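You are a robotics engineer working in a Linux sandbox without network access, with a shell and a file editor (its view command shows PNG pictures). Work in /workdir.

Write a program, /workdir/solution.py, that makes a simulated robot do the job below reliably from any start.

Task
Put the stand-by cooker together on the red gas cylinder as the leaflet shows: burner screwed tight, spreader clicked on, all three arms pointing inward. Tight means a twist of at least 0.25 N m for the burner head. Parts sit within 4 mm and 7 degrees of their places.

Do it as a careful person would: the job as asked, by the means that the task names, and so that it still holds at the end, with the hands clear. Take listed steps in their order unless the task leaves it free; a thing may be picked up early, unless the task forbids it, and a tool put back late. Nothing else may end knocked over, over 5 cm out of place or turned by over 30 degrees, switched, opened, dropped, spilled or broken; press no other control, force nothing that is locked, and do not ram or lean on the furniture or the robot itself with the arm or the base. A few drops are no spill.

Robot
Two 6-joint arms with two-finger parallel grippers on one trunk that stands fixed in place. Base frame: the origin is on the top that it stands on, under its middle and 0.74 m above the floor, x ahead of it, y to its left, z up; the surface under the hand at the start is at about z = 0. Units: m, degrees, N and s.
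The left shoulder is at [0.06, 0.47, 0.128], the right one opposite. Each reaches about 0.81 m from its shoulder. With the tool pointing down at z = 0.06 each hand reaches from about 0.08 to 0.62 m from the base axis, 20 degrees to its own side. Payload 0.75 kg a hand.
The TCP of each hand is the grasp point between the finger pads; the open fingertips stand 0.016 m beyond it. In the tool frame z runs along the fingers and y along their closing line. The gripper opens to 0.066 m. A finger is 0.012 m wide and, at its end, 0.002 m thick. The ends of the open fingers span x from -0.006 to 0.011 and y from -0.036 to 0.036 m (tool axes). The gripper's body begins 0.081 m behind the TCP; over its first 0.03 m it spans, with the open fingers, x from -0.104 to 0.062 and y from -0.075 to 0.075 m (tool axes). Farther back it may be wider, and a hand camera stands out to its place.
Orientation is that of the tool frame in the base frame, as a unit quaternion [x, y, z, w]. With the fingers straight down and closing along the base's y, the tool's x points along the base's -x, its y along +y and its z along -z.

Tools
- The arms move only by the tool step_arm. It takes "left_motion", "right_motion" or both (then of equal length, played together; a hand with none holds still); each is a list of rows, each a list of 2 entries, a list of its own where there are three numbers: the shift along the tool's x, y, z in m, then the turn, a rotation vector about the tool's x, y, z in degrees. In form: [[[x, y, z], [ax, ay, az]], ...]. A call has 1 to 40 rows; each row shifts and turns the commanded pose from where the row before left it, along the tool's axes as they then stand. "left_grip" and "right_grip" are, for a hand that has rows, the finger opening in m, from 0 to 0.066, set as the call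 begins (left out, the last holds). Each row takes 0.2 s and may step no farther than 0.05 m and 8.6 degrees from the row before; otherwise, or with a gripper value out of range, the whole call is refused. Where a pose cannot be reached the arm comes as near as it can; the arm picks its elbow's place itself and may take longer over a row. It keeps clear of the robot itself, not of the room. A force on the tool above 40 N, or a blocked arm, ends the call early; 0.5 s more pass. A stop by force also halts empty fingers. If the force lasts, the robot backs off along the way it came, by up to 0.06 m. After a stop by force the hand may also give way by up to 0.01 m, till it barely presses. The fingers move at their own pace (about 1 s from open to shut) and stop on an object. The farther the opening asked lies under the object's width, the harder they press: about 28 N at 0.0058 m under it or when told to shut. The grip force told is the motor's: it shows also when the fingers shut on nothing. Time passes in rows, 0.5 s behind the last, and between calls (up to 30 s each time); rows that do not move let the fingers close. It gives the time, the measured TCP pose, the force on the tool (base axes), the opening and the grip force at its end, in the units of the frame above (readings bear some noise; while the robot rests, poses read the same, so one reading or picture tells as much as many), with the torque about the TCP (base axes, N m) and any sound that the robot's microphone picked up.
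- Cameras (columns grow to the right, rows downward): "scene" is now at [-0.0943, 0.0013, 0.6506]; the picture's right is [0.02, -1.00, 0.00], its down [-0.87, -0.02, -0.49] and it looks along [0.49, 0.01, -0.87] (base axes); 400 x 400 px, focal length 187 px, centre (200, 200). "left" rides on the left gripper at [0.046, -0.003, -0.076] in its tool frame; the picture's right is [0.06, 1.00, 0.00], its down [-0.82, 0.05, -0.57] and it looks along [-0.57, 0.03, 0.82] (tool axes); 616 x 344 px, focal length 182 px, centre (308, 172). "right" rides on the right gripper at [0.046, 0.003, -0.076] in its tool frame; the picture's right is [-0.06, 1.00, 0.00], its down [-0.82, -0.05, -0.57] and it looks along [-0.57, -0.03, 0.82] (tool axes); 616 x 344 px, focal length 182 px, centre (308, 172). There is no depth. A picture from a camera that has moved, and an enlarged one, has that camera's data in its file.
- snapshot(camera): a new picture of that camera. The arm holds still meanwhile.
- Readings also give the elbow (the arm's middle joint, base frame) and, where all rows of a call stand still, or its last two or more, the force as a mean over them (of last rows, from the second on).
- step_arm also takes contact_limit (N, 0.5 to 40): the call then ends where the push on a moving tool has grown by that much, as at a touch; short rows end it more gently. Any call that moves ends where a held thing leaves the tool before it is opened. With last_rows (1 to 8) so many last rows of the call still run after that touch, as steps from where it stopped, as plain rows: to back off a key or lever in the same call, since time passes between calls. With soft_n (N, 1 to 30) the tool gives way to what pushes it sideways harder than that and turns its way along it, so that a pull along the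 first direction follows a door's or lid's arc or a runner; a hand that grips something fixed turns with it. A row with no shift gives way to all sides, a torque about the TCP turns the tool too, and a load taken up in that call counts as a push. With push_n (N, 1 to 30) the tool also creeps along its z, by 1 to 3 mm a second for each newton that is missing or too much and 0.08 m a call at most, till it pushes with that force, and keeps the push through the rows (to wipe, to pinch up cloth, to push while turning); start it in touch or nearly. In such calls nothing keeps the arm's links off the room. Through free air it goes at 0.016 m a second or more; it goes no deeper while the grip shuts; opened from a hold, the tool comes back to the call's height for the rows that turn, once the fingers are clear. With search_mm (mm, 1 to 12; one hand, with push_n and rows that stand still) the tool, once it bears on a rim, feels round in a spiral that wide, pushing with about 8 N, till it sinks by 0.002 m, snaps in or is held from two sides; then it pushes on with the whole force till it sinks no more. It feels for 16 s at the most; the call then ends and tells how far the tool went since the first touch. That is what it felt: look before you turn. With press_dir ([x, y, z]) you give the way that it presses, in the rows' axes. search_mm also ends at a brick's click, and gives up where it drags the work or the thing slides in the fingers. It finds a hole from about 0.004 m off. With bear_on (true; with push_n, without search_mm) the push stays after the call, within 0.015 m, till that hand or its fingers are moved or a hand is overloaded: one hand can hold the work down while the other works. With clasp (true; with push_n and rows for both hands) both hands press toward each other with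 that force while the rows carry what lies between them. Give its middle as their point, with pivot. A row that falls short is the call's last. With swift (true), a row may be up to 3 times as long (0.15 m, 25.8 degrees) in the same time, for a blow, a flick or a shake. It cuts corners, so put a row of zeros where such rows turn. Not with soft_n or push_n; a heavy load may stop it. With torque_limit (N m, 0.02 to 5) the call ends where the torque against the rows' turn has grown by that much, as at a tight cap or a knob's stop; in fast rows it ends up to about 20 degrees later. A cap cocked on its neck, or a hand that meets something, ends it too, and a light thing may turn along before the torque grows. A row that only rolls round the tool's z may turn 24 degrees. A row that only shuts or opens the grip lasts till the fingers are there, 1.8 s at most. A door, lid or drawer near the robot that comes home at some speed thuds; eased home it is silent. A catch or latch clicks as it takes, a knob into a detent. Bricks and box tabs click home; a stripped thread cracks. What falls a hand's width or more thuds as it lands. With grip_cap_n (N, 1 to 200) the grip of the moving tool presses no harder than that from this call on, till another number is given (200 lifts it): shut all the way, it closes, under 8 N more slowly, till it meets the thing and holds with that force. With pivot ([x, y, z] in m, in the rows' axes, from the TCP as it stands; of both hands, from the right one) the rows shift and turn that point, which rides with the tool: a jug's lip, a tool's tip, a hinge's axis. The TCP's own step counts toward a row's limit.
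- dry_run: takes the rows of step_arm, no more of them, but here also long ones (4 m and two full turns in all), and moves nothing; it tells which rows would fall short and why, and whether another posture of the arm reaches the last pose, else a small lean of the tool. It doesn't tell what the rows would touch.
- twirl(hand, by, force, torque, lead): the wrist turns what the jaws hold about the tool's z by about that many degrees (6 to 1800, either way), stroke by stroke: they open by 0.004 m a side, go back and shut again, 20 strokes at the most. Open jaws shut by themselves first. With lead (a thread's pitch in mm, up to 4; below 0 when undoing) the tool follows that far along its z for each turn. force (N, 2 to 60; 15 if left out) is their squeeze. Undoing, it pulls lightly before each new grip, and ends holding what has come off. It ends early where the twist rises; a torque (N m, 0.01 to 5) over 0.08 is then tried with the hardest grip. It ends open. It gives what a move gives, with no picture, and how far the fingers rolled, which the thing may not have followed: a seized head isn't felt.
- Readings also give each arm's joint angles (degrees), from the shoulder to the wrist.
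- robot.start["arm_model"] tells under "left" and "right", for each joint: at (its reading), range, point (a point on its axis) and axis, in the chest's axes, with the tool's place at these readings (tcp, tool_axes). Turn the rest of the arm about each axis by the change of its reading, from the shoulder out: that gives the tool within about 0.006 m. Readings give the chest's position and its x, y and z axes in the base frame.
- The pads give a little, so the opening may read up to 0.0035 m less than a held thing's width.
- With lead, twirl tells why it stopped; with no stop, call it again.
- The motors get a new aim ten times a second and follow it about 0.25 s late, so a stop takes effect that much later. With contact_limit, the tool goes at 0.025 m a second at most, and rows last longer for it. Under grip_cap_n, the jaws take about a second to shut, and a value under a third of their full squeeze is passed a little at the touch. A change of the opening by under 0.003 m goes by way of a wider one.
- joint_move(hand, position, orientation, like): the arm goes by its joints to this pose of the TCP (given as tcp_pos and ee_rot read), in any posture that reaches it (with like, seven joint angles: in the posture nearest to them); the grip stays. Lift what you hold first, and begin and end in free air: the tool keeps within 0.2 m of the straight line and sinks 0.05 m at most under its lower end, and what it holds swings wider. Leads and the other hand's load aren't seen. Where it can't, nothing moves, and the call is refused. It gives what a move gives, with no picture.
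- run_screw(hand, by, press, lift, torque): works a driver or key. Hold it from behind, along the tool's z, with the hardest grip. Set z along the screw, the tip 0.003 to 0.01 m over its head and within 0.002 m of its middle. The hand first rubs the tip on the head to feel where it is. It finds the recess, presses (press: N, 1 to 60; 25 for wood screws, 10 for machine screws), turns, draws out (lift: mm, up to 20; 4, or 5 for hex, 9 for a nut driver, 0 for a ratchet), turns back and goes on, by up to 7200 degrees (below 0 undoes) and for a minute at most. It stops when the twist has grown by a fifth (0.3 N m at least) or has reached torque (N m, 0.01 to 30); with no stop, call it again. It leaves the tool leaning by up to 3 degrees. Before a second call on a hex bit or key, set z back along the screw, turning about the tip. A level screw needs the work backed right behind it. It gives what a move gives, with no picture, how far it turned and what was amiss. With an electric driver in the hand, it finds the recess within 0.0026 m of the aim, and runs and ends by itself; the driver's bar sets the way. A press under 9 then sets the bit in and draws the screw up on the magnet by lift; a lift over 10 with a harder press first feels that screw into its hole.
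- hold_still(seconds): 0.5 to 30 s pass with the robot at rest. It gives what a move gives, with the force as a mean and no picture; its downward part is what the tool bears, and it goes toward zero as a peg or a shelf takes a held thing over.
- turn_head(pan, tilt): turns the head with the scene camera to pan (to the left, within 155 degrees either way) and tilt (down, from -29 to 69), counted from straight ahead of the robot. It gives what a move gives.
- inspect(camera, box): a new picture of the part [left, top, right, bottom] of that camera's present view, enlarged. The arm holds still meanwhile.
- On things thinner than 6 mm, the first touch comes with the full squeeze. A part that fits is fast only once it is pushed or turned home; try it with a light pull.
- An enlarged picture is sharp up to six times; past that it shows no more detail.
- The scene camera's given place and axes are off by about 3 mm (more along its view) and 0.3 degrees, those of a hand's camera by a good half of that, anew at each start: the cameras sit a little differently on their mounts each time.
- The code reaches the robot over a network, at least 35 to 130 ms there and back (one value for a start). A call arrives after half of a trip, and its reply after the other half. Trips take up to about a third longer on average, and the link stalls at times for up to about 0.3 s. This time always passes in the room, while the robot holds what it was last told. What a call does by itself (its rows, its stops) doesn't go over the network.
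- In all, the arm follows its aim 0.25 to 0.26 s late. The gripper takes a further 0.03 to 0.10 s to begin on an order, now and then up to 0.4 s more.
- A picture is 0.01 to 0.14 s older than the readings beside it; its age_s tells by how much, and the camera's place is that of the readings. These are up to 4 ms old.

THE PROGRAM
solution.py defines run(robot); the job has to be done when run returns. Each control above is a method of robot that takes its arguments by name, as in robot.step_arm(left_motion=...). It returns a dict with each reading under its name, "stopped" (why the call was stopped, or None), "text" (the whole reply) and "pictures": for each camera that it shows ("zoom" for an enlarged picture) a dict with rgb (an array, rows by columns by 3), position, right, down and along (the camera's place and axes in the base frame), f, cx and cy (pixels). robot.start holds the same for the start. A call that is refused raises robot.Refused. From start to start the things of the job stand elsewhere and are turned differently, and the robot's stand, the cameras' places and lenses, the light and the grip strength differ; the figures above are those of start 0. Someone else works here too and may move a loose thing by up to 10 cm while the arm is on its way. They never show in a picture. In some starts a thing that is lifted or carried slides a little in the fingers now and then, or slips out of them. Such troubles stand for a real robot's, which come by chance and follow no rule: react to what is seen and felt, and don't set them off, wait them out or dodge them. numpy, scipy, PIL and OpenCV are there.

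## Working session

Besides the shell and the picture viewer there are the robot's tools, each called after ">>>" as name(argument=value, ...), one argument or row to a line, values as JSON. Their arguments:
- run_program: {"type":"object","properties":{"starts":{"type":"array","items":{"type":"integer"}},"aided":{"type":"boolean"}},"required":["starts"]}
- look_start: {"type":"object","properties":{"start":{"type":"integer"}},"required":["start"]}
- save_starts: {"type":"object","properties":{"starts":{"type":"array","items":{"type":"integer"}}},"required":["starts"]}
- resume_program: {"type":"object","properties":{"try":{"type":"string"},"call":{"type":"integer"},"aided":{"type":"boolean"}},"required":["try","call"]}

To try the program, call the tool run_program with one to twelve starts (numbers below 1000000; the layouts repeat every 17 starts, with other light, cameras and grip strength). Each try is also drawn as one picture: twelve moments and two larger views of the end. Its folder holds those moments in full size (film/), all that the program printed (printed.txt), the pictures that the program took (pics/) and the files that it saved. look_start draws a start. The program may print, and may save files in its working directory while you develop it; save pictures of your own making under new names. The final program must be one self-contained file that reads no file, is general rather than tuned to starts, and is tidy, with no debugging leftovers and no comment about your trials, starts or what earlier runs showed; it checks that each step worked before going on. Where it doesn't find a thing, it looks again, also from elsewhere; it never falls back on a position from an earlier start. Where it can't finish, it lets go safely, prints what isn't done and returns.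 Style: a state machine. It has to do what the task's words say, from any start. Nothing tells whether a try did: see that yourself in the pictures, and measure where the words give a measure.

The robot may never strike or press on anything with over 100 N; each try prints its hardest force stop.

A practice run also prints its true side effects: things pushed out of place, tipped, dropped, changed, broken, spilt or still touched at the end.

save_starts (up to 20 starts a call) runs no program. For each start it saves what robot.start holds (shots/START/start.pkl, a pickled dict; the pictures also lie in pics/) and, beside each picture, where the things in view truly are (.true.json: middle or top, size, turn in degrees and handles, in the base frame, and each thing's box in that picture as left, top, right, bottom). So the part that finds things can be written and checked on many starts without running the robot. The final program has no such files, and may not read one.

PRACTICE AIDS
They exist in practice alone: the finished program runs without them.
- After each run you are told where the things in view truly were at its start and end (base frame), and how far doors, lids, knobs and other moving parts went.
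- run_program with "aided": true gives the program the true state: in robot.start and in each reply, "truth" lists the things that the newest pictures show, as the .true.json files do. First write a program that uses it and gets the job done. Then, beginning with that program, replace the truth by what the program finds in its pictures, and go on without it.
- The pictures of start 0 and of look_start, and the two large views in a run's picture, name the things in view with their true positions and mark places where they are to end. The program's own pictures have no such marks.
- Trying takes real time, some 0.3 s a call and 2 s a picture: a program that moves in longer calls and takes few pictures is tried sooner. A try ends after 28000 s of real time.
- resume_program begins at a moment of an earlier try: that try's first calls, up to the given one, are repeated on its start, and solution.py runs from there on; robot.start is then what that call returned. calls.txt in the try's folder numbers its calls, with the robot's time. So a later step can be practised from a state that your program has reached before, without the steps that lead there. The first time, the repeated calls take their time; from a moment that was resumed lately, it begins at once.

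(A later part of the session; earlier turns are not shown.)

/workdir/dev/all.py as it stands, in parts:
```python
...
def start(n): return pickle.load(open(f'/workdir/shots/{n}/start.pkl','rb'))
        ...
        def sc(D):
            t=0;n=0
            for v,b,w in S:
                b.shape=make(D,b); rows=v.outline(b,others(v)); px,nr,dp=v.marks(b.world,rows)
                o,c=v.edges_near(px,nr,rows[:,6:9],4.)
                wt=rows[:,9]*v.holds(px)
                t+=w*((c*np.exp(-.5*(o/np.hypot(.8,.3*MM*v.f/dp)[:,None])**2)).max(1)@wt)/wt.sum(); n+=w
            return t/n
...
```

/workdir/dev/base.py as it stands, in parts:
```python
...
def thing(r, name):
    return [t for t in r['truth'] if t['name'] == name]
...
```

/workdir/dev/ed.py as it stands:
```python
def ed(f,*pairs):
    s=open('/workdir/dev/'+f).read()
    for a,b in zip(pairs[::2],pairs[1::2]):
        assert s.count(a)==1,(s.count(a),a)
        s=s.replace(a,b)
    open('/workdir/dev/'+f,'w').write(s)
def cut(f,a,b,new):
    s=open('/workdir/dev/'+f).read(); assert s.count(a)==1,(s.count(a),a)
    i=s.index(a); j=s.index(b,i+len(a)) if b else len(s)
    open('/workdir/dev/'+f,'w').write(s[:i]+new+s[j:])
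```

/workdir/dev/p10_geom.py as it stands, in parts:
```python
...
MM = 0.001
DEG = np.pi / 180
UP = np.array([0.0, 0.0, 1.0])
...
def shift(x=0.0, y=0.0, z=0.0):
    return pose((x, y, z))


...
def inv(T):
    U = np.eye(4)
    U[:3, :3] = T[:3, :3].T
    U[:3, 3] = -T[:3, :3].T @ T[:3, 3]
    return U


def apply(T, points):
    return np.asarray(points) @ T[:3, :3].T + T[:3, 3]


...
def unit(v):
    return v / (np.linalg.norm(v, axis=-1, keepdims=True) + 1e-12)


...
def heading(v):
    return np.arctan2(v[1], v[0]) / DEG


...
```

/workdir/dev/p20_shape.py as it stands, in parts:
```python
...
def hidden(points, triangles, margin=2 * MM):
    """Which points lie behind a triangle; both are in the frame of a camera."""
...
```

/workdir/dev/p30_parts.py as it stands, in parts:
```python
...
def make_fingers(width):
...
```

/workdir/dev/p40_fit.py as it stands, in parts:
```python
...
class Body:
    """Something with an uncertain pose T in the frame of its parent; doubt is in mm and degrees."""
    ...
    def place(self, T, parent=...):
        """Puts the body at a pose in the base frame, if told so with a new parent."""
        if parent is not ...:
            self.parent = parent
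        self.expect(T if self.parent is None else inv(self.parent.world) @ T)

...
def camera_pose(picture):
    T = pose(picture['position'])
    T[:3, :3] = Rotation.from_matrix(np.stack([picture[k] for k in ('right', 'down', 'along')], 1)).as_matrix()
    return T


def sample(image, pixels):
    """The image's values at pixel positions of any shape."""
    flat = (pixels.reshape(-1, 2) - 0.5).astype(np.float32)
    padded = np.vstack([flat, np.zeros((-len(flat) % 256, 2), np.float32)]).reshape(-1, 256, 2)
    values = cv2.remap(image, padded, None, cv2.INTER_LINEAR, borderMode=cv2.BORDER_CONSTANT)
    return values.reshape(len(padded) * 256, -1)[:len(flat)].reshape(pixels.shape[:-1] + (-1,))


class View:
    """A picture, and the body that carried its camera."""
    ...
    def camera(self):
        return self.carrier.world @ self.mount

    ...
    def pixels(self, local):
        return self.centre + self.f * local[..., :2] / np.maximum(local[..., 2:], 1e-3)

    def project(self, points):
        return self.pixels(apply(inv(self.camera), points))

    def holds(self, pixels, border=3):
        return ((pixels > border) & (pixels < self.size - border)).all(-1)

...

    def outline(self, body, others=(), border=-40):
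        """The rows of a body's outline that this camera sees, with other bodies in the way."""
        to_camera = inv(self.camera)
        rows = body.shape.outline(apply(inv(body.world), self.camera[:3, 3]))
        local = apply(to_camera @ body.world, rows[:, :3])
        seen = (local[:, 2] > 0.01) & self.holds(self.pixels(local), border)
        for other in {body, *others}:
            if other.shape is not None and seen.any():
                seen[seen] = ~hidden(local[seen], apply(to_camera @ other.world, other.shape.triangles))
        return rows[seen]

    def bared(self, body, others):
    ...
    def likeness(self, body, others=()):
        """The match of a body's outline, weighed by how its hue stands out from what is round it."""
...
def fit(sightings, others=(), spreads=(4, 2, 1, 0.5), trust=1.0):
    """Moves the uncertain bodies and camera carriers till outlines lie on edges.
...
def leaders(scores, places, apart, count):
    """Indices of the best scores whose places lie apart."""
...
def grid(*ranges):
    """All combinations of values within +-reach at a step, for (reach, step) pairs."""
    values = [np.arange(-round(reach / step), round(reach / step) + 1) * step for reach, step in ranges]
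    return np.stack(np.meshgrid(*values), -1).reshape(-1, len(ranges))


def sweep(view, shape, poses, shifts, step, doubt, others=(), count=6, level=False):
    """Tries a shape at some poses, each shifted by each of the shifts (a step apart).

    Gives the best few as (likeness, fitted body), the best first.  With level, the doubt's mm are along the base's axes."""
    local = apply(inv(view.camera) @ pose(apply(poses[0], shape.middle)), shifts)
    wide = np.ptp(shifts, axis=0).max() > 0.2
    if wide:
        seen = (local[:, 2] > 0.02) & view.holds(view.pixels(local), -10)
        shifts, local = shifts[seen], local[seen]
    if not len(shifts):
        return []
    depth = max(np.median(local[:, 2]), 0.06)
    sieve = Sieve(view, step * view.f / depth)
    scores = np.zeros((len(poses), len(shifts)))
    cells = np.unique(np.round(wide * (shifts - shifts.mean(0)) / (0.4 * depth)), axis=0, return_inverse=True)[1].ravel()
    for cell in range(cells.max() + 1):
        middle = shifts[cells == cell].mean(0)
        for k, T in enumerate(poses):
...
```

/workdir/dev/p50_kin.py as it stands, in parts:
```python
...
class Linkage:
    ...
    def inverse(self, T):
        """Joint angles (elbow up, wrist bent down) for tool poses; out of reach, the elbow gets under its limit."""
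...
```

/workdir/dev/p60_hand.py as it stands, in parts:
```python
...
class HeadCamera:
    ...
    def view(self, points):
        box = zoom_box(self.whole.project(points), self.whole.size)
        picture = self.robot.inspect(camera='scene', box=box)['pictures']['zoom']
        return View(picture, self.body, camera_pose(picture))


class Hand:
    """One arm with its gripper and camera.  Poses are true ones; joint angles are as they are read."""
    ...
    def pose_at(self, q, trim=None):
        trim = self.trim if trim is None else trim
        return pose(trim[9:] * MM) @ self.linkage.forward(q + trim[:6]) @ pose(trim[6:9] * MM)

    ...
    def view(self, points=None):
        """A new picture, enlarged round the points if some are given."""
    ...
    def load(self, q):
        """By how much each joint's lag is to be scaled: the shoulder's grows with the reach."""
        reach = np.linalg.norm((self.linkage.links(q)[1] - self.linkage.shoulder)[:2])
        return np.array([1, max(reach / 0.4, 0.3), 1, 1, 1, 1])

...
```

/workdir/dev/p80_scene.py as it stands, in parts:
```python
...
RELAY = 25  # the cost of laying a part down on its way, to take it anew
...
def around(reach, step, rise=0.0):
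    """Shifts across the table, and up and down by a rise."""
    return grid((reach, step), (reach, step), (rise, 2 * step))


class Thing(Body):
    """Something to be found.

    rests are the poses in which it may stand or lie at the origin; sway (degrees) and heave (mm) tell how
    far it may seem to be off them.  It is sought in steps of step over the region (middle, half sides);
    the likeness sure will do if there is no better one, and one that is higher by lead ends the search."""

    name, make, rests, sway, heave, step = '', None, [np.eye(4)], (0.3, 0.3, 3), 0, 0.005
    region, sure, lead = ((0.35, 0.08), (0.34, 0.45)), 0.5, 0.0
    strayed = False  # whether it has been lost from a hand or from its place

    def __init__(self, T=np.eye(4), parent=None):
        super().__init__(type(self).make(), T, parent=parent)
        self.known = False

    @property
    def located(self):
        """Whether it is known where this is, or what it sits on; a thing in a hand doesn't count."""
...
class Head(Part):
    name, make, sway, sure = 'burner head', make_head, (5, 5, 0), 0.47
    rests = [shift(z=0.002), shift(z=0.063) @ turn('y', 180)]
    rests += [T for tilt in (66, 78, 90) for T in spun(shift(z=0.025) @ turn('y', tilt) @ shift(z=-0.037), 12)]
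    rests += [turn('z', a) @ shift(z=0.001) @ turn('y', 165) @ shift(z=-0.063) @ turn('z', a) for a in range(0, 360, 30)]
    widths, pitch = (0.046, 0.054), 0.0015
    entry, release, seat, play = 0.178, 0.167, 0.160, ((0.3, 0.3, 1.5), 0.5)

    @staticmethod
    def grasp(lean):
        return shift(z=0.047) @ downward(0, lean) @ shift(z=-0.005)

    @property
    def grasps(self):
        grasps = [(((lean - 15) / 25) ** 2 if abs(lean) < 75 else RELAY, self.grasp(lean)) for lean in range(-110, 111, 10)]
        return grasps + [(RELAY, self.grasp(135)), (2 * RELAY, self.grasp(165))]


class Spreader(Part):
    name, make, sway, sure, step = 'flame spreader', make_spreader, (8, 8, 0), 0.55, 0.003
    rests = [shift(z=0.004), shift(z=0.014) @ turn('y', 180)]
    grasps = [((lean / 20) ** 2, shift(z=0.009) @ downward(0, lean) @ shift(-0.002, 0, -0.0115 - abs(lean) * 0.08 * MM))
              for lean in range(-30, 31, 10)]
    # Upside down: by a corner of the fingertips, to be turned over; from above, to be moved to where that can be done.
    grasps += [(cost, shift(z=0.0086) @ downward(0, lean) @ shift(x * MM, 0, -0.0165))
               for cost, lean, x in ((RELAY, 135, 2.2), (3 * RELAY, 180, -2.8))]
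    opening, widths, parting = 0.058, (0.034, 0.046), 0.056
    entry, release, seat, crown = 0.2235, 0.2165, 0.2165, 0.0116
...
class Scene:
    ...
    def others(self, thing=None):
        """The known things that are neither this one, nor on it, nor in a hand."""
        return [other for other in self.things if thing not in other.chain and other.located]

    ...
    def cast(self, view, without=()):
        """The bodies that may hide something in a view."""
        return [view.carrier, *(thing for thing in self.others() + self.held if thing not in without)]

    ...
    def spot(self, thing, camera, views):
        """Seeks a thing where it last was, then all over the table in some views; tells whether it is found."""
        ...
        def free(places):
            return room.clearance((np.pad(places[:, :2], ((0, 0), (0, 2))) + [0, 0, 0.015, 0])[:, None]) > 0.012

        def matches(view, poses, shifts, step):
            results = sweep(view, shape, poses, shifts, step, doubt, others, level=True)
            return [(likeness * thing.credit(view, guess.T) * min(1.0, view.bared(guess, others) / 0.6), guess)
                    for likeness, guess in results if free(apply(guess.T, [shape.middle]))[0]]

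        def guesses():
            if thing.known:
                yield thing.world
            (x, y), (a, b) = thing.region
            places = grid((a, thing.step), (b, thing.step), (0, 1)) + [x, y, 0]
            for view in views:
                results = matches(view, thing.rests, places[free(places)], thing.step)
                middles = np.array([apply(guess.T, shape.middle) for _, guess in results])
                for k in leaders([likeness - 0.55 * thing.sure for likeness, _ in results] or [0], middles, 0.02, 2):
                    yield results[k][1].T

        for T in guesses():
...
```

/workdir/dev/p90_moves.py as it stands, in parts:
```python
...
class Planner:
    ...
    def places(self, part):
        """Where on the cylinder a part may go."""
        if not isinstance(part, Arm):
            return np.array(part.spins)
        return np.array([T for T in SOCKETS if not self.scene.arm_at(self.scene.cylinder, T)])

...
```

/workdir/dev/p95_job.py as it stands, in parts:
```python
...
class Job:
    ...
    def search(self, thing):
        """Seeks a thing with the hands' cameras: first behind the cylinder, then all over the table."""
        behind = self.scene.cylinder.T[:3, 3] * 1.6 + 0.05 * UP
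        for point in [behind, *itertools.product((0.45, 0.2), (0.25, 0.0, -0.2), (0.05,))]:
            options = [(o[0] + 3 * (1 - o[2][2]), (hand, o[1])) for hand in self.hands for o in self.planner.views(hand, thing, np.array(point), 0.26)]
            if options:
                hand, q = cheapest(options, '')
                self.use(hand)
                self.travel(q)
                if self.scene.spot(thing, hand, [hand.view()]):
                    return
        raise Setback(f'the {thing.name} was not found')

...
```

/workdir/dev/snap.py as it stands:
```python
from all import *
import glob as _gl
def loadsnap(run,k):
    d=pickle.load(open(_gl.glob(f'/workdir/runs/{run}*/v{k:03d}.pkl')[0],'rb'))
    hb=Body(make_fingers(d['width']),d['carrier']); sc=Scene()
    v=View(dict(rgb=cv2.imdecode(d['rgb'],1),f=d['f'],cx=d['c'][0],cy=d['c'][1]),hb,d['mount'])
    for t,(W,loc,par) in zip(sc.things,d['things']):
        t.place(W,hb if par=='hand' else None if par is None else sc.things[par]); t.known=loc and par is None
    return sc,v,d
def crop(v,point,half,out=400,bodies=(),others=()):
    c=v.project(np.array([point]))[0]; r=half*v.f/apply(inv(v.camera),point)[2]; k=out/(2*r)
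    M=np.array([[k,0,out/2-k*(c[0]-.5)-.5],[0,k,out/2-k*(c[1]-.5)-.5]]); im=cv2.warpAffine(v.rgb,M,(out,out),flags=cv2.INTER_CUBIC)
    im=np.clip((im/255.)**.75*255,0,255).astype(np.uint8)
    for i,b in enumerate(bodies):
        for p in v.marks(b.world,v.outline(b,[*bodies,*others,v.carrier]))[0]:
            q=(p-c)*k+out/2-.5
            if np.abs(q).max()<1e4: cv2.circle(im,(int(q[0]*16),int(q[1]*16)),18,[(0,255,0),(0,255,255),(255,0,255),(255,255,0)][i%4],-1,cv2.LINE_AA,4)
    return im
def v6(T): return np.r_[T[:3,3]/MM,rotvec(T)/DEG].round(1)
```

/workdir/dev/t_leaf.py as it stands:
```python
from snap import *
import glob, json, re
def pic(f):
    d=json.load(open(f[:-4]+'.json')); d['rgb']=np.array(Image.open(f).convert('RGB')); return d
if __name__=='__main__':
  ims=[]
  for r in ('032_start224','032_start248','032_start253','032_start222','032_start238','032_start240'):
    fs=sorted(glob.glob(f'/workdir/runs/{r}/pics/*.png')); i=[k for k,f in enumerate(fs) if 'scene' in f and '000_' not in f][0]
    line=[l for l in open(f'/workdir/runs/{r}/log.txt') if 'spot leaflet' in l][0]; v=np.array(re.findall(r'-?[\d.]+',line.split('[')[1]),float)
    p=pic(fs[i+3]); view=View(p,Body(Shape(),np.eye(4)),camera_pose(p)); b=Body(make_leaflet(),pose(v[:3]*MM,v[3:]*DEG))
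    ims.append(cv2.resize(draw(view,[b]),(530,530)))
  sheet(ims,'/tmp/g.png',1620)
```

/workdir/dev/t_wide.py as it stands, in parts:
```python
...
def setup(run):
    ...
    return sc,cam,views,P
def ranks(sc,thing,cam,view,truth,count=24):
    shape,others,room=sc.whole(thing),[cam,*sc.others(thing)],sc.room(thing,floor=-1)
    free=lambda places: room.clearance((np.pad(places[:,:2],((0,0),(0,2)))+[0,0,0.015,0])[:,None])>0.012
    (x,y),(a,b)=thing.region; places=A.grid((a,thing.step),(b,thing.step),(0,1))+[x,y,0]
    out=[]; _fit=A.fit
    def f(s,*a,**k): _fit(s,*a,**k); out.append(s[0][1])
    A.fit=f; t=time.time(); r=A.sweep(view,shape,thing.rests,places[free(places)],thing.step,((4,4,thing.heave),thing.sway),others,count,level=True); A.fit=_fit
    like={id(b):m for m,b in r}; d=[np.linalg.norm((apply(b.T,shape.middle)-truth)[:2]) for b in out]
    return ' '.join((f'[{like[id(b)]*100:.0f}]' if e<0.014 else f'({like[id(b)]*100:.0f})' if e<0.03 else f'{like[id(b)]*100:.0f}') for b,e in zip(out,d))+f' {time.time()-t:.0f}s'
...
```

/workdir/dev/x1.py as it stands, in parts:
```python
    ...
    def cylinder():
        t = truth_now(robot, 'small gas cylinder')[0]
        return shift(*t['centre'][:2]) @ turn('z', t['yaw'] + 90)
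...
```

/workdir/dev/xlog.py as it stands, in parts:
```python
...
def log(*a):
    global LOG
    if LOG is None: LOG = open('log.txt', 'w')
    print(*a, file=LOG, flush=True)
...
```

View /tmp/g.png

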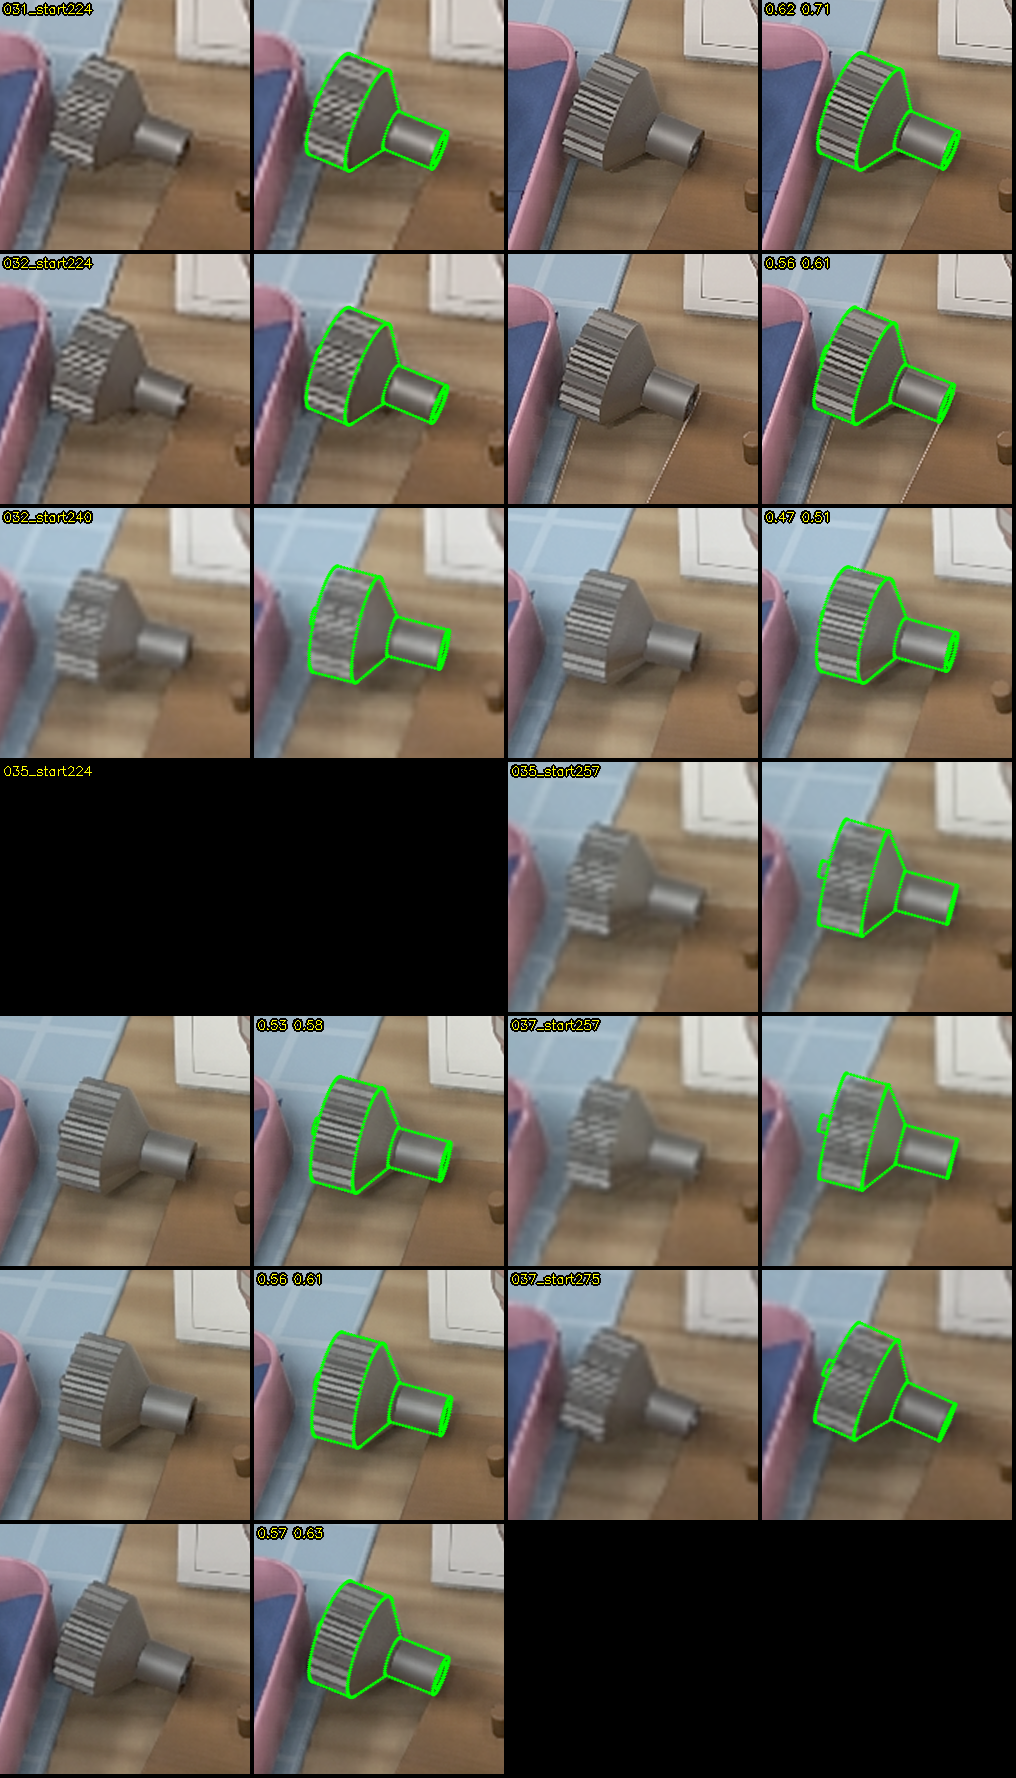

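```bash
cd /workdir/dev; grep -n -E 'spot burner head True' -B3 -A12 ../runs/035_start224/log.txt | cut -c1-170 | grep -v ' J ' | head -24; cat > t_w3.py <<'E'
import os; os.environ['OMP_NUM_THREADS']=os.environ['OPENBLAS_NUM_THREADS']='1'
from t_wide import *
def knurl(view,T):
    eye=apply(inv(T),view.camera[:3,3])
    phi,z=np.meshgrid(heading(eye)*DEG+np.arange(-20,21)/26,np.arange(40,55))
    pts=apply(T,np.stack([26*np.cos(phi),26*np.sin(phi),z],-1)*MM)
    light=sample(view.rgb,view.project(pts)).mean(-1)
    across,along=(np.abs(np.diff(light,axis=k)) for k in (1,0))
    px=view.f*MM/np.linalg.norm(eye)
    return (np.median(across)-np.median(along))/(light.mean()+20), px, abs(unit(eye-[0,0,.047])[2])
def one(run):
    out=[]
    try: sc,cam,views,P=setup(run)
    except Exception as e: return run,[]
    if 'burner head' not in P: return run,[]
    T=P['burner head']; c=apply(T,sc.head.shape.middle); others=[cam,*sc.others(sc.head)]
    for f in sorted(glob.glob(f'/workdir/runs/{run}/pics/*_zoom.png'))[:16]:
        d=json.load(open(f[:-4]+'.json'))
        if d['position'][2]<0.6 or d['f']<900: continue
        p=pic(f); w=View(p,cam,camera_pose(p)); px=w.project(np.array([c]))
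        if w.holds(px,150)[0]:
            bb=Body(sc.head.shape,T,(2,3)); fit([(w,bb)],others,(2,1,.7)); out.append(('H',w.likeness(bb,others),*knurl(w,bb.T))); break
    for f in sorted(glob.glob(f'/workdir/runs/{run}/v*sight_burnerhead.jpg')):
        k=int(f.split('/')[-1][1:4])
        try: s,v,d=loadsnap(run,k)
        except Exception: continue
        out.append(('h',v.likeness(s.head,s.cast(v,[s.head])),*knurl(v,s.head.world)))
    return run,out
if __name__=='__main__':
    runs=[r.split('/')[-1] for p in ('032','035','037') for r in sorted(glob.glob(f'/workdir/runs/{p}_*'))]
    for run,o in Pool(2).imap(one,runs): print(run,int(run.split('start')[1])%17,' | '.join(f'{a} l{l:.2f} k{k*100:.1f} px{p:.1f} c{c:.2f}' for a,l,k,p,c in o))
E
python3 t_w3.py
```

```text
200-     sweep 104x24053 29.9s [(0.42, [471.0, -309.0, 25.0]), (0.4, [471.0, -307.0, 25.0]), (0.37, [459.0, -364.0, 17.0])]
201-     sweep 104x441 6.9s [(0.62, [473.0, -345.0, 8.0]), (0.57, [483.0, -351.0, 5.0]), (0.54, [481.0, -323.0, 12.0])]
202:  spot burner head True [ 473.4 -344.8    8.3  -74.9   32.9  120.7]
203-== pick #110 t=296 real=767 right burner head grasp[ -3.8   0.   50.2   0.  130.    0. ] place[ 0.  0.  0.  0.  0. 10.]
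204-      #111 l step18  t=318 p=[199.8 454.5 336.7] F=[ 3.2 -0.4  2.5] tw=-0.02 r=4.6 w=17.8  
206-      #112 r step29 {'right_grip': 0.066} t=324 p=[ 434.  -303.5   82.1] F=[1.7 0.8 3.2] tw=0.01 r=-98.1 w=66.1  
208-     sweep 105x2205 8.7s [(0.23, [443.0, -375.0, 20.0]), (0.22, [444.0, -371.0, 9.0]), (0.22, [440.0, -377.0, 3.0])]
209-  sight burner head [ 473.4 -344.8    8.3  -74.9   32.9  120.7] moved [0. 0. 0.] v025
210-!! pick Lost('the burner head is not where it was')
211-== recover #113 t=324 real=783
212-      #114 r step1 {'right_grip': 0.066} t=328 p=[ 433.7 -303.8   81.2] F=[-0.3 -0.2  2.8] tw=0.00 r=-98.2 w=66.1  
213-      #115 r step11  t=330 p=[ 425.3 -290.   138.5] F=[ 1.8  1.  -4.8] tw=0.01 r=-99.3 w=66.1  
--
229-  recall burner head False
230-     sweep 104x24090 12.7s [(0.41, [516.0, 248.0, 18.0]), (0.34, [570.0, 216.0, 18.0]), (0.34, [630.0, 285.0, 25.0])]
231-     sweep 104x441 1.9s [(0.61, [485.0, 193.0, 17.0]), (0.59, [477.0, 190.0, 25.0]), (0.41, [530.0, 248.0, 12.0])]
232:  spot burner head True [484.7 192.7  16.9 -52.9  65.   66.6]
233-     sweep 2x729 1.3s [(0.92, [390.0, 171.0, 4.0]), (0.92, [390.0, 171.0, 4.0]), (0.79, [390.0, 171.0, 4.0])]
234-  spot flame spreader True [389.7 171.1   4.   -0.5   0.3  -0. ]
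235-== calibrate #127 t=336 real=833
236-== choose #127 t=336 real=833
237-== pick #127 t=336 real=834 left burner head grasp[ -3.8   0.   50.2   0.  130.    0. ] place[   0.    0.    0.   -0.   -0. -110.]
238-      #128 l step24 {'left_grip': 0.066} t=362 p=[514.1 257.9  73.3] F=[ 0.6 -0.5  1.5] tw=0.08 r=102.1 w=65.7  
240-     sweep 105x2205 3.5s [(0.63, [485.0, 191.0, 20.0]), (0.48, [493.0, 191.0, 31.0]), (0.38, [500.0, 232.0, -5.0])]
032_start222 1 H l0.71 k5.4 px1.6 c0.91 | h l0.79 k6.0 px2.4 c0.86
032_start224 3 H l0.60 k18.3 px1.3 c0.19 | h l0.67 k15.3 px2.3 c0.38 | h l0.52 k2.0 px2.1 c0.97 | h l0.13 k4.6 px2.5 c0.76
032_start229 8 H l0.77 k7.2 px1.3 c0.73 | h l0.71 k6.3 px2.6 c0.66
032_start230 9 H l0.89 k10.3 px1.1 c0.67 | h l0.71 k5.8 px2.4 c0.79
032_start232 11 H l0.84 k5.9 px1.4 c0.74 | h l0.71 k12.5 px2.5 c0.68
032_start234 13 H l0.82 k7.2 px1.2 c0.70 | h l0.68 k10.0 px2.7 c0.77
032_start235 14 H l0.78 k5.7 px1.4 c0.92 | h l0.61 k5.1 px2.4 c0.79
032_start237 16 H l0.77 k7.3 px1.2 c0.72 | h l0.75 k7.0 px2.6 c0.80
032_start238 0 H l0.86 k7.3 px1.0 c0.71 | h l0.78 k4.0 px2.4 c0.79
032_start240 2 H l0.53 k9.5 px1.0 c0.22 | h l0.70 k9.4 px2.4 c0.36
032_start248 10 H l0.80 k5.8 px1.1 c0.72 | h l0.74 k4.9 px2.5 c0.88
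032_start253 15 H l0.68 k7.8 px1.3 c0.78 | h l0.73 k5.4 px2.4 c0.86
035_start224 3 h l0.02 k-0.5 px2.6 c0.36 | h l0.63 k16.6 px2.4 c0.34
035_start256 1 H l0.69 k4.6 px1.6 c0.91 | h l0.74 k9.8 px2.6 c0.77 | h l0.71 k9.6 px2.6 c0.76
035_start257 2 H l0.60 k11.3 px1.3 c0.20 | h l0.66 k17.0 px2.3 c0.37
035_start259 4 H l0.84 k5.4 px1.4 c0.76 | h l0.75 k3.7 px2.5 c0.88
035_start262 7 H l0.75 k2.2 px1.2 c0.74 | h l0.03 k2.5 px2.5 c0.86 | h l0.76 k6.8 px2.5 c0.67
035_start264 9 H l0.84 k9.7 px1.3 c0.66 | h l0.75 k10.1 px2.5 c0.77
035_start265 10 H l0.77 k5.7 px1.1 c0.72 | h l0.75 k4.3 px2.6 c0.87
035_start266 11 H l0.83 k7.1 px1.4 c0.74 | h l0.76 k9.7 px2.6 c0.64
035_start267 12 H l0.83 k3.1 px1.1 c0.75 | h l0.02 k0.5 px2.5 c0.77 | h l0.84 k5.2 px3.8 c0.91 | h l0.75 k21.7 px2.5 c0.50
035_start268 13 H l0.73 k9.6 px1.4 c0.69 | h l0.74 k3.7 px2.4 c0.88
035_start270 15 H l0.61 k6.3 px1.2 c0.77 | h l0.69 k4.2 px2.4 c0.87
035_start271 16 H l0.80 k8.5 px1.2 c0.72 | h l0.75 k6.7 px2.7 c0.79
037_start257 2 H l0.56 k11.1 px1.3 c0.20 | h l0.60 k13.6 px2.3 c0.37
037_start265 10 H l0.79 k4.6 px1.1 c0.72 | h l0.78 k3.3 px2.6 c0.87
037_start272 0 H l0.81 k8.1 px1.4 c0.71 | h l0.73 k7.1 px2.6 c0.75
037_start273 1 H l0.67 k4.9 px1.5 c0.91 | h l0.72 k9.2 px2.6 c0.77
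037_start275 3 H l0.58 k12.6 px1.2 c0.22 | h l0.57 k16.0 px2.4 c0.38
037_start276 4 H l0.84 k5.3 px1.3 c0.76 | h l0.73 k4.9 px2.5 c0.87
037_start278 6 H l0.79 k2.5 px1.1 c0.73 | h l0.02 k0.8 px2.5 c0.67 | h l1.00 k0.5 px4.6 c1.00 | h l0.75 k15.0 px2.6 c0.12 | h l0.84 k8.4 px2.4 c0.18
037_start279 7 H l0.74 k1.9 px1.1 c0.73 | h l0.63 k4.9 px2.5 c0.89
037_start283 11 H l0.90 k5.4 px1.1 c0.73 | h l0.74 k10.2 px2.7 c0.65
037_start284 12 H l0.82 k6.3 px1.2 c0.75 | h l0.75 k8.3 px2.5 c0.76
037_start287 15 H l0.73 k6.6 px1.2 c0.77 | h l0.68 k4.2 px2.4 c0.87
037_start288 16 H l0.73 k4.8 px1.2 c0.72 | h l0.64 k5.7 px2.7 c0.78
```

```bash
cd /workdir/dev; mkdir -p old/r037b; cp p[0-9]*.py old/r037b/; cat > /tmp/e.py <<'E'
from ed import *
ed('p40_fit.py','''        seen = (local[:, 2] > 0.02) & view.holds(view.pixels(local), -10)
        shifts, local = shifts[seen], local[seen]
''','''        seen = view.shows(local, others, -10)
        shifts, local = shifts[seen], local[seen]
''',
'''    def outline(self, body, others=(), border=-40):
        """The rows of a body's outline that this camera sees, with other bodies in the way."""
        to_camera = inv(self.camera)
        rows = body.shape.outline(apply(inv(body.world), self.camera[:3, 3]))
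        local = apply(to_camera @ body.world, rows[:, :3])
        seen = (local[:, 2] > 0.01) & self.holds(self.pixels(local), border)
        for other in {body, *others}:
            if other.shape is not None and seen.any():
                seen[seen] = ~hidden(local[seen], apply(to_camera @ other.world, other.shape.triangles))
        return rows[seen]
''','''    def shows(self, local, bodies, border):
        """Which points, in the camera's frame, lie in the picture and behind none of some bodies."""
        seen = (local[:, 2] > 0.01) & self.holds(self.pixels(local), border)
        for body in bodies:
            if body.shape is not None and seen.any():
                seen[seen] = ~hidden(local[seen], apply(inv(self.camera) @ body.world, body.shape.triangles))
        return seen

    def outline(self, body, others=(), border=-40):
        """The rows of a body's outline that this camera sees, with other bodies in the way."""
        rows = body.shape.outline(apply(inv(body.world), self.camera[:3, 3]))
        return rows[self.shows(apply(inv(self.camera) @ body.world, rows[:, :3]), {body, *others}, border)]
''')
ed('p80_scene.py','''        def matches(view, poses, shifts, step):
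            results = sweep(view, shape, poses, shifts, step, doubt, others, level=True)
''','''        def matches(view, poses, shifts, step, count=6):
            results = sweep(view, shape, poses, shifts, step, doubt, others, count, level=True)
''','''            for view in views:
                results = matches(view, thing.rests, places[free(places)], thing.step)
                middles = np.array([apply(guess.T, shape.middle) for _, guess in results])
                for k in leaders([likeness - 0.55 * thing.sure for likeness, _ in results] or [0], middles, 0.02, 2):
                    yield results[k][1].T
''','''            for view in views:
                results = matches(view, thing.rests, places[free(places)], thing.step, thing.tries)
                middles = np.array([apply(guess.T, shape.middle) for _, guess in results])
                for k in leaders([likeness - 0.5 * thing.sure for likeness, _ in results] or [0], middles, 0.02, thing.tries // 3):
                    yield results[k][1].T
''','''    far it may seem to be off them.  It is sought in steps of step over the region (middle, half sides);
    the likeness sure will do if there is no better one, and one that is higher by lead ends the search."""
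''','''    far it may seem to be off them.  It is sought in steps of step over the region (middle, half sides),
    where so many tries are fitted; the likeness sure will do if there is no better one, and one that is
    higher by lead ends the search."""
''','''    region, sure, lead = ((0.35, 0.08), (0.34, 0.45)), 0.5, 0.0
''','''    region, tries, sure, lead = ((0.35, 0.08), (0.34, 0.45)), 9, 0.5, 0.0
''','''    name, make, sway, sure = 'burner head', make_head, (5, 5, 0), 0.47
''','''    name, make, sway, sure, tries = 'burner head', make_head, (5, 5, 0), 0.47, 24
''','''        return grasps + [(RELAY, self.grasp(135)), (2 * RELAY, self.grasp(165))]
''','''        return grasps + [(RELAY, self.grasp(135)), (2 * RELAY, self.grasp(165))]

    def credit(self, view, T):
        """Seen from the side and near enough, its band shows ribs."""
        eye = apply(inv(T), view.camera[:3, 3]) - 0.047 * UP
        if abs(unit(eye)[2]) > 0.55 or view.f * MM < 0.8 * np.linalg.norm(eye):
            return 1.0
        phi, z = np.meshgrid(heading(eye) * DEG + np.arange(-20, 21) / 26, np.arange(40, 55))
        light = sample(view.rgb, view.project(apply(T, np.stack([26 * np.cos(phi), 26 * np.sin(phi), z], -1) * MM))).mean(-1)
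        along, across = (np.median(np.abs(np.diff(light, axis=axis))) for axis in (0, 1))
        return np.interp((across - along) / (light.mean() + 20), (0.01, 0.08), (0.65, 1.25))
''')
E
python3 /tmp/e.py; sed -i 's/def ranks(sc,thing,cam,view,truth,count=24)/def ranks(sc,thing,cam,view,truth,count=24)/' t_wide.py; time python3 t_wide.py
```

```text
031_start224 [0.49 0.22] [59] (38) 20 [52] (49) 28 45 16 (38) 46 44 28 (33) 28 (39) 16 28 19 17 (33) 45 (40) 26 (42) 10s
032_start224 [0.49 0.22] (42) 26 30 [57] 16 (42) 23 [35] 31 11 (34) [36] 25 [34] 27 (34) 14 25 42 20 16 (30) 20 40 9s
032_start240 [0.45 0.31] [46] (35) (35) [37] [40] (38) 26 [27] 19 [41] (34) 28 [31] 26 16 0 [27] 14 29 [32] 24 22 22 18 8s
035_start224 [ 0.45 -0.32] 39 22 29 41 32 39 33 32 59 43 29 33 24 25 26 10 31 30 50 33 32 49 18 29 9s
035_start257 [0.46 0.32] 29 28 28 28 [32] (28) (31) 25 40 48 [33] 12 [41] [27] 29 22 22 18 25 17 16 [32] [33] 32 8s
037_start257 [0.46 0.32] 47 27 26 [30] (33) 22 28 27 24 [39] 23 39 16 16 [34] 28 15 (32) [31] 16 37 16 17 (26) 8s
037_start275 [0.49 0.21] [34] [34] (30) [49] [38] (38) 34 (32) 22 32 42 41 (39) 38 (39) 42 32 (34) 28 27 40 29 (29) 29 8s
037_start273 [0.1  0.15] [90] [53] (63) (52) [62] [57] [58] 33 (53) 22 [31] 25 [28] (25) 27 17 17 22 (33) [60] 31 35 23 21 7s
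037_start278 [ 0.44 -0.01] (55) (44) (53) [82] (57) (55) 54 (50) [65] 25 47 24 (54) [42] 29 26 28 34 43 28 21 38 32 39 8s
037_start283 [ 0.46 -0.05] (79) [92] (73) [67] (56) 64 (59) [55] (80) 43 48 (61) 35 57 [92] 46 (59) [35] (56) 18 33 (30) 13 (38) 8s
037_start288 [ 0.48 -0.03] [79] (56) (59) 51 [54] 47 (57) (43) [54] [48] (52) 26 (48) (59) [36] 46 (33) 44 (38) [37] (37) 37 23 31 9sTraceback (most recent call last):
  File "/tmp/e.py", line 1, in <module>
    from ed import *
ModuleNotFoundError: No module named 'ed'

real	0m52.642s
user	1m31.411s
sys	0m0.587s
```

```bash
cd /workdir/dev; python3 - <<'E'
s=open('/tmp/e.py').read()
s=s.replace("""                for k in leaders([likeness - 0.5 * thing.sure for likeness, _ in results] or [0], middles, 0.02, thing.tries // 3):
                    yield results[k][1].T
""","""                chosen = leaders([likeness - 0.5 * thing.sure for likeness, _ in results] or [0], middles, 0.02, thing.tries // 3)
                yield from (results[k][1].T for k in chosen[:2])
                doubtful += [results[k][1].T for k in chosen[2:]]
            yield from doubtful
""")
s+='''
ed('p80_scene.py',"""            places = grid((a, thing.step), (b, thing.step), (0, 1)) + [x, y, 0]
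""","""            places, doubtful = grid((a, thing.step), (b, thing.step), (0, 1)) + [x, y, 0], []
""")
'''
open('/tmp/e.py','w').write(s)
E
PYTHONPATH=. python3 /tmp/e.py; sed -n '/def spot/,/return likeness > thing.sure/p' p80_scene.py
cat > t_w4.py <<'E'
# hand-camera wide search offline: pictures of search in 037_257 / 035_224
from t_wide import *
import pickle
def one(a):
    run,f=a
    sc,cam,views,P=setup(run); d=f'/workdir/runs/{run}'
    p=pic(f); name='left' if 'left' in f else 'right'
    L=open(d+'/log.txt').read(); m=re.search(r'calibrated '+name+r' \S+ \[(.*?)\]',L); trim=np.array(m[1].split(),float)
    st=start(int(run.split('start')[1])%17)
    class R: start=st
    h=Hand(R,name); C=camera_pose(p); q=h.linkage.inverse(C@inv(h.read_mount)); h.trim=trim
    hb=Body(make_fingers(0.018 if name=='left' else 0.066),h.pose_at(q)); v=View(p,hb,h.mount)
    truth=np.array([0.46,0.32,0.02]) if '257' in run else np.array([0.49,0.22,0.02])
    sc.shield.place(sc.cylinder.T@shift(z=.158),sc.cylinder)
    px=v.project(truth[None])[0]
    return f[-13:],px.round(),v.shows(apply(inv(v.camera),truth[None]),[hb,*sc.others()],0),ranks(sc,sc.head,hb,v,truth)
if __name__=='__main__':
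    jobs=[]
    for run in ('037_start257','035_start224'):
        fs=[f for f in sorted(glob.glob(f'/workdir/runs/{run}/pics/*.png')) if ('left' in f or 'right' in f)][10:17]
        jobs+=[(run,f) for f in fs]
    for r in Pool(2).imap(one,jobs): print(*r,flush=True)
E
python3 t_w4.py
```

```text
    def spot(self, thing, camera, views):
        """Seeks a thing where it last was, then all over the table in some views; tells whether it is found."""
        shape, others, room = self.whole(thing), [camera.body, *self.others(thing)], self.room(thing, floor=-1)
        doubt, found = ((4, 4, thing.heave), thing.sway), []

        def free(places):
            return room.clearance((np.pad(places[:, :2], ((0, 0), (0, 2))) + [0, 0, 0.015, 0])[:, None]) > 0.012

        def matches(view, poses, shifts, step, count=6):
            results = sweep(view, shape, poses, shifts, step, doubt, others, count, level=True)
            return [(likeness * thing.credit(view, guess.T) * min(1.0, view.bared(guess, others) / 0.6), guess)
                    for likeness, guess in results if free(apply(guess.T, [shape.middle]))[0]]

        def guesses():
            if thing.known:
                yield thing.world
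            (x, y), (a, b) = thing.region
            places, doubtful = grid((a, thing.step), (b, thing.step), (0, 1)) + [x, y, 0], []
            for view in views:
                results = matches(view, thing.rests, places[free(places)], thing.step, thing.tries)
                middles = np.array([apply(guess.T, shape.middle) for _, guess in results])
                chosen = leaders([likeness - 0.5 * thing.sure for likeness, _ in results] or [0], middles, 0.02, thing.tries // 3)
                yield from (results[k][1].T for k in chosen[:2])
                doubtful += [results[k][1].T for k in chosen[2:]]
            yield from doubtful

        for T in guesses():
            view = camera.view(margin(apply(T, shape.corners), 0.015))
            found += matches(view, thing.rests_near(T), around(0.02, thing.step / 2), thing.step / 2)
            if best(found)[0] > thing.sure + thing.lead:
                break
        likeness, guess = best(found)
        if likeness > thing.sure:
            thing.place(guess.T, None)
            thing.known = True
        return likeness > thing.sure
/090_left.png [ 411. -158.] [False] 30 42 41 20 22 33 46 36 39 27 34 20 25 30 27 29 24 33 32 43 18 27 32 41 7s
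/093_left.png [353. 105.] [ True] 33 35 30 23 19 23 32 36 24 24 40 37 12 [33] (31) [33] 22 17 27 39 37 27 20 24 10s
/096_left.png [  4882. -47093.] [False] 47 42 35 49 37 34 37 31 24 29 27 14 37 38 25 37 10 23 36 37 35 20 24 27 8s
100_right.png [512. 207.] [False] 18 25 34 36 28 32 30 16 18 24 29 26 32 46 30 22 23 20 31 26 18 35 19 25 7s
/104_left.png [332. 214.] [False] 56 50 37 36 33 47 30 36 40 45 25 51 39 44 29 43 41 45 40 30 34 25 32 54 16s
109_right.png [255. 245.] [False] 18 30 25 35 30 27 30 33 24 34 25 41 24 25 28 19 26 29 29 34 40 26 27 22 12s
112_right.png [548. 204.] [False] 29 25 32 43 44 28 26 30 29 39 43 25 32 39 31 29 58 36 28 30 31 32 22 23 11s
/118_left.png [ 476. -231.] [False] 42 31 16 24 43 46 20 35 26 22 30 41 33 26 36 26 23 20 25 12 15 16 18 20 7s
/121_left.png [287. 118.] [ True] 40 38 (42) 41 40 35 24 43 36 41 44 44 40 30 36 39 40 41 33 [38] 24 38 (31) 57 9s
/124_left.png [ 447. -418.] [False] 50 42 38 46 27 54 25 26 36 47 39 38 45 32 33 43 29 36 29 27 39 38 32 42 11s
128_right.png [470. 204.] [False] 37 23 24 27 30 23 26 35 18 23 29 21 32 17 22 21 25 29 23 24 24 18 16 29 7s
/132_left.png [288. 222.] [ True] (49) 31 (45) 37 24 32 35 25 (45) (46) 29 22 27 23 21 30 35 22 21 46 34 26 13 28 15s
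/135_left.png [576.  75.] [ True] 32 29 44 35 20 36 48 51 29 43 39 35 33 48 44 34 [52] 49 39 21 47 21 (39) 25 13s
```

```bash
cd /workdir/dev; python3 - <<'E'
from ed import *
ed('p95_job.py',"""                if self.scene.spot(thing, hand, [hand.view()]):
""","""                if self.scene.spot(thing, hand, [hand.view(point + around(0.14, 0.14)), hand.view()]):
""")
E
cd ../runs; for r in 037_*; do awk -v r=$r '/^== mate/{p=$7" "$8} /ALIGN/{n=0;s=""} /DIP/{n++; s=s" | "$2" ask "$4" got "$6" dq1 "$(NF-11)" lag1 "$(NF-4); d=1; next} /LOOK/&&d{s=s" -> "$0; gsub(/ *LOOK */,"",s); gsub(/tilt.*/,"",s); d=0; if(n==2) print r,p,s}' $r/log.txt; done | cut -c1-230
```

```text
037_start257 pot support  | r ask 11.6 got 8.5 dq1 1.01 lag1 0.01 ->[  2.2   0.2 156.7]  | r ask 3.2 got 0.1 dq1 0.01 lag1 0.08 ->[  2.1   0.3 156.6] 
037_start265 burner head  | l ask 11.4 got 8.0 dq1 1.21 lag1 0.30 ->[  0.8  -0.7 176.9]  | l ask 3.4 got 0.2 dq1 0.04 lag1 0.27 ->[  0.7  -0.7 176.8] 
037_start272 flame spreader  | l ask 9.1 got 6.4 dq1 0.75 lag1 -0.20 ->[ -0.5  -0.4 221.8]  | l ask 2.8 got 0.1 dq1 -0.01 lag1 -0.18 ->[ -0.5  -0.4 221.8] 
037_start272 flame spreader  | l ask 7.6 got 4.9 dq1 0.57 lag1 -0.23 ->[  0.2   0.5 221.7]  | l ask 2.7 got 0.5 dq1 -0.01 lag1 -0.23 ->[  0.2   0.5 221.2] 
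037_start273 flame spreader  | l ask 11.0 got 8.5 dq1 1.02 lag1 0.27 ->[ -0.1  -0.4 222.1]  | l ask 3.1 got 2.6 dq1 0.30 lag1 -0.07 ->[  0.2  -0.4 219.7] 
037_start273 pot support  | r ask 10.6 got 6.8 dq1 0.52 lag1 -0.18 ->[ -0.5  -1.4 157.2]  | r ask 3.7 got 1.5 dq1 0.14 lag1 -0.38 ->[ -0.3  -1.4 155.6] 
037_start275 burner head  | l ask 9.2 got 5.2 dq1 0.62 lag1 -0.02 ->[ -0.    1.1 177.5]  | l ask 4.0 got 0.1 dq1 0.05 lag1 -0.04 ->[  0.1   1.1 177.4] 
037_start275 burner head  | l ask 11.0 got 7.8 dq1 0.70 lag1 -0.03 ->[  0.8   0.4 176.7]  | l ask 3.2 got 1.4 dq1 0.23 lag1 -0.41 ->[  1.    0.6 175. ] 
037_start275 flame spreader  | l ask 10.4 got 7.7 dq1 0.79 lag1 -0.10 ->[  0.4  -0.7 221.5]  | l ask 2.5 got 3.1 dq1 0.33 lag1 -0.51 ->[  0.4  -0.4 218.2] 
037_start275 pot support  | r ask 8.9 got 6.0 dq1 0.41 lag1 0.23 ->[ -0.5   0.7 156.4]  | r ask 2.9 got 6.6 dq1 0.63 lag1 -0.59 ->[ -0.1   0.5 149.5] 
037_start276 pot support  | r ask 8.8 got 5.8 dq1 0.76 lag1 -0.19 ->[ -0.6   0.5 156.3]  | r ask 2.8 got 0.2 dq1 0.00 lag1 -0.15 ->[ -0.4   0.7 156. ] 
037_start278 flame spreader  | l ask 9.4 got 6.0 dq1 0.73 lag1 -0.24 ->[  2.2   0.2 221.8]  | l ask 2.8 got 0.2 dq1 0.07 lag1 -0.27 ->[  2.5   0.2 221.2] 
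037_start278 pot support  | r ask 9.7 got 6.9 dq1 0.71 lag1 -0.36 ->[ -0.1   0.7 156.3]  | r ask 2.8 got 2.7 dq1 0.19 lag1 -0.62 ->[ -0.2   0.6 153.6] 
037_start279 pot support  | r ask 9.0 got 6.6 dq1 0.55 lag1 -0.04 ->[  0.1  -0.2 156. ]  | r ask 2.5 got 0.2 dq1 0.13 lag1 -0.37 ->[  0.2  -0.2 155.8] 
037_start279 pot support  | r ask 8.3 got 4.0 dq1 0.50 lag1 -0.05 ->[ -1.8   0.  157.4]  | r ask 3.9 got 0.3 dq1 0.01 lag1 0.03 ->[ -1.5  -0.2 157.2] 
037_start283 pot support  | r ask 9.3 got 6.0 dq1 0.53 lag1 -0.03 ->[ -0.2  -0.1 157.1]  | r ask 3.6 got 0.4 dq1 0.16 lag1 -0.26 ->[  0.1   0.1 156.6] 
037_start283 pot support  | r ask 8.5 got 5.9 dq1 0.52 lag1 0.11 ->[  0.4  -0.4 156.3]  | r ask 2.8 got 2.9 dq1 0.33 lag1 -0.32 ->[  0.5  -0.2 153.3] 
037_start284 flame spreader  | l ask 10.9 got 7.2 dq1 1.00 lag1 -0.08 ->[  1.2  -0.4 222.6]  | l ask 3.6 got 1.3 dq1 0.06 lag1 -0.03 ->[  0.3   0.  221.4] 
037_start284 flame spreader  | l ask 10.6 got 8.3 dq1 0.74 lag1 0.16 ->[ -0.5   0.7 221.3]  | l ask 2.3 got 0.0 dq1 0.14 lag1 -0.25 ->[ -0.6   0.5 221.3] 
037_start287 burner head  | l ask 9.2 got 5.4 dq1 0.65 lag1 0.34 ->[ -0.2  -0.5 177.4]  | l ask 3.9 got 0.3 dq1 0.10 lag1 0.19 ->[ -0.4  -0.2 177.1] 
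037_start287 flame spreader  | l ask 11.1 got 8.2 dq1 0.89 lag1 0.22 ->[  0.6   0.8 221.9]  | l ask 2.9 got 0.4 dq1 0.10 lag1 -0.08 ->[  0.4   0.4 221.5] 
037_start287 flame spreader  | l ask 11.0 got 8.7 dq1 0.99 lag1 0.01 ->[  0.   -0.6 221.4]  | l ask 2.4 got 1.4 dq1 0.27 lag1 -0.40 ->[  0.1  -0.2 220.1] 
037_start287 pot support  | r ask 7.2 got 4.1 dq1 0.41 lag1 0.01 ->[ -1.2  -0.3 156.6]  | r ask 3.1 got 0.5 dq1 -0.01 lag1 0.03 ->[ -0.9  -0.8 156.2] 
037_start288 flame spreader  | l ask 10.7 got 7.9 dq1 0.87 lag1 -0.08 ->[ -0.9   0.5 222.2]  | l ask 3.2 got 0.1 dq1 -0.00 lag1 -0.08 ->[ -1.    0.4 222.2] 
```

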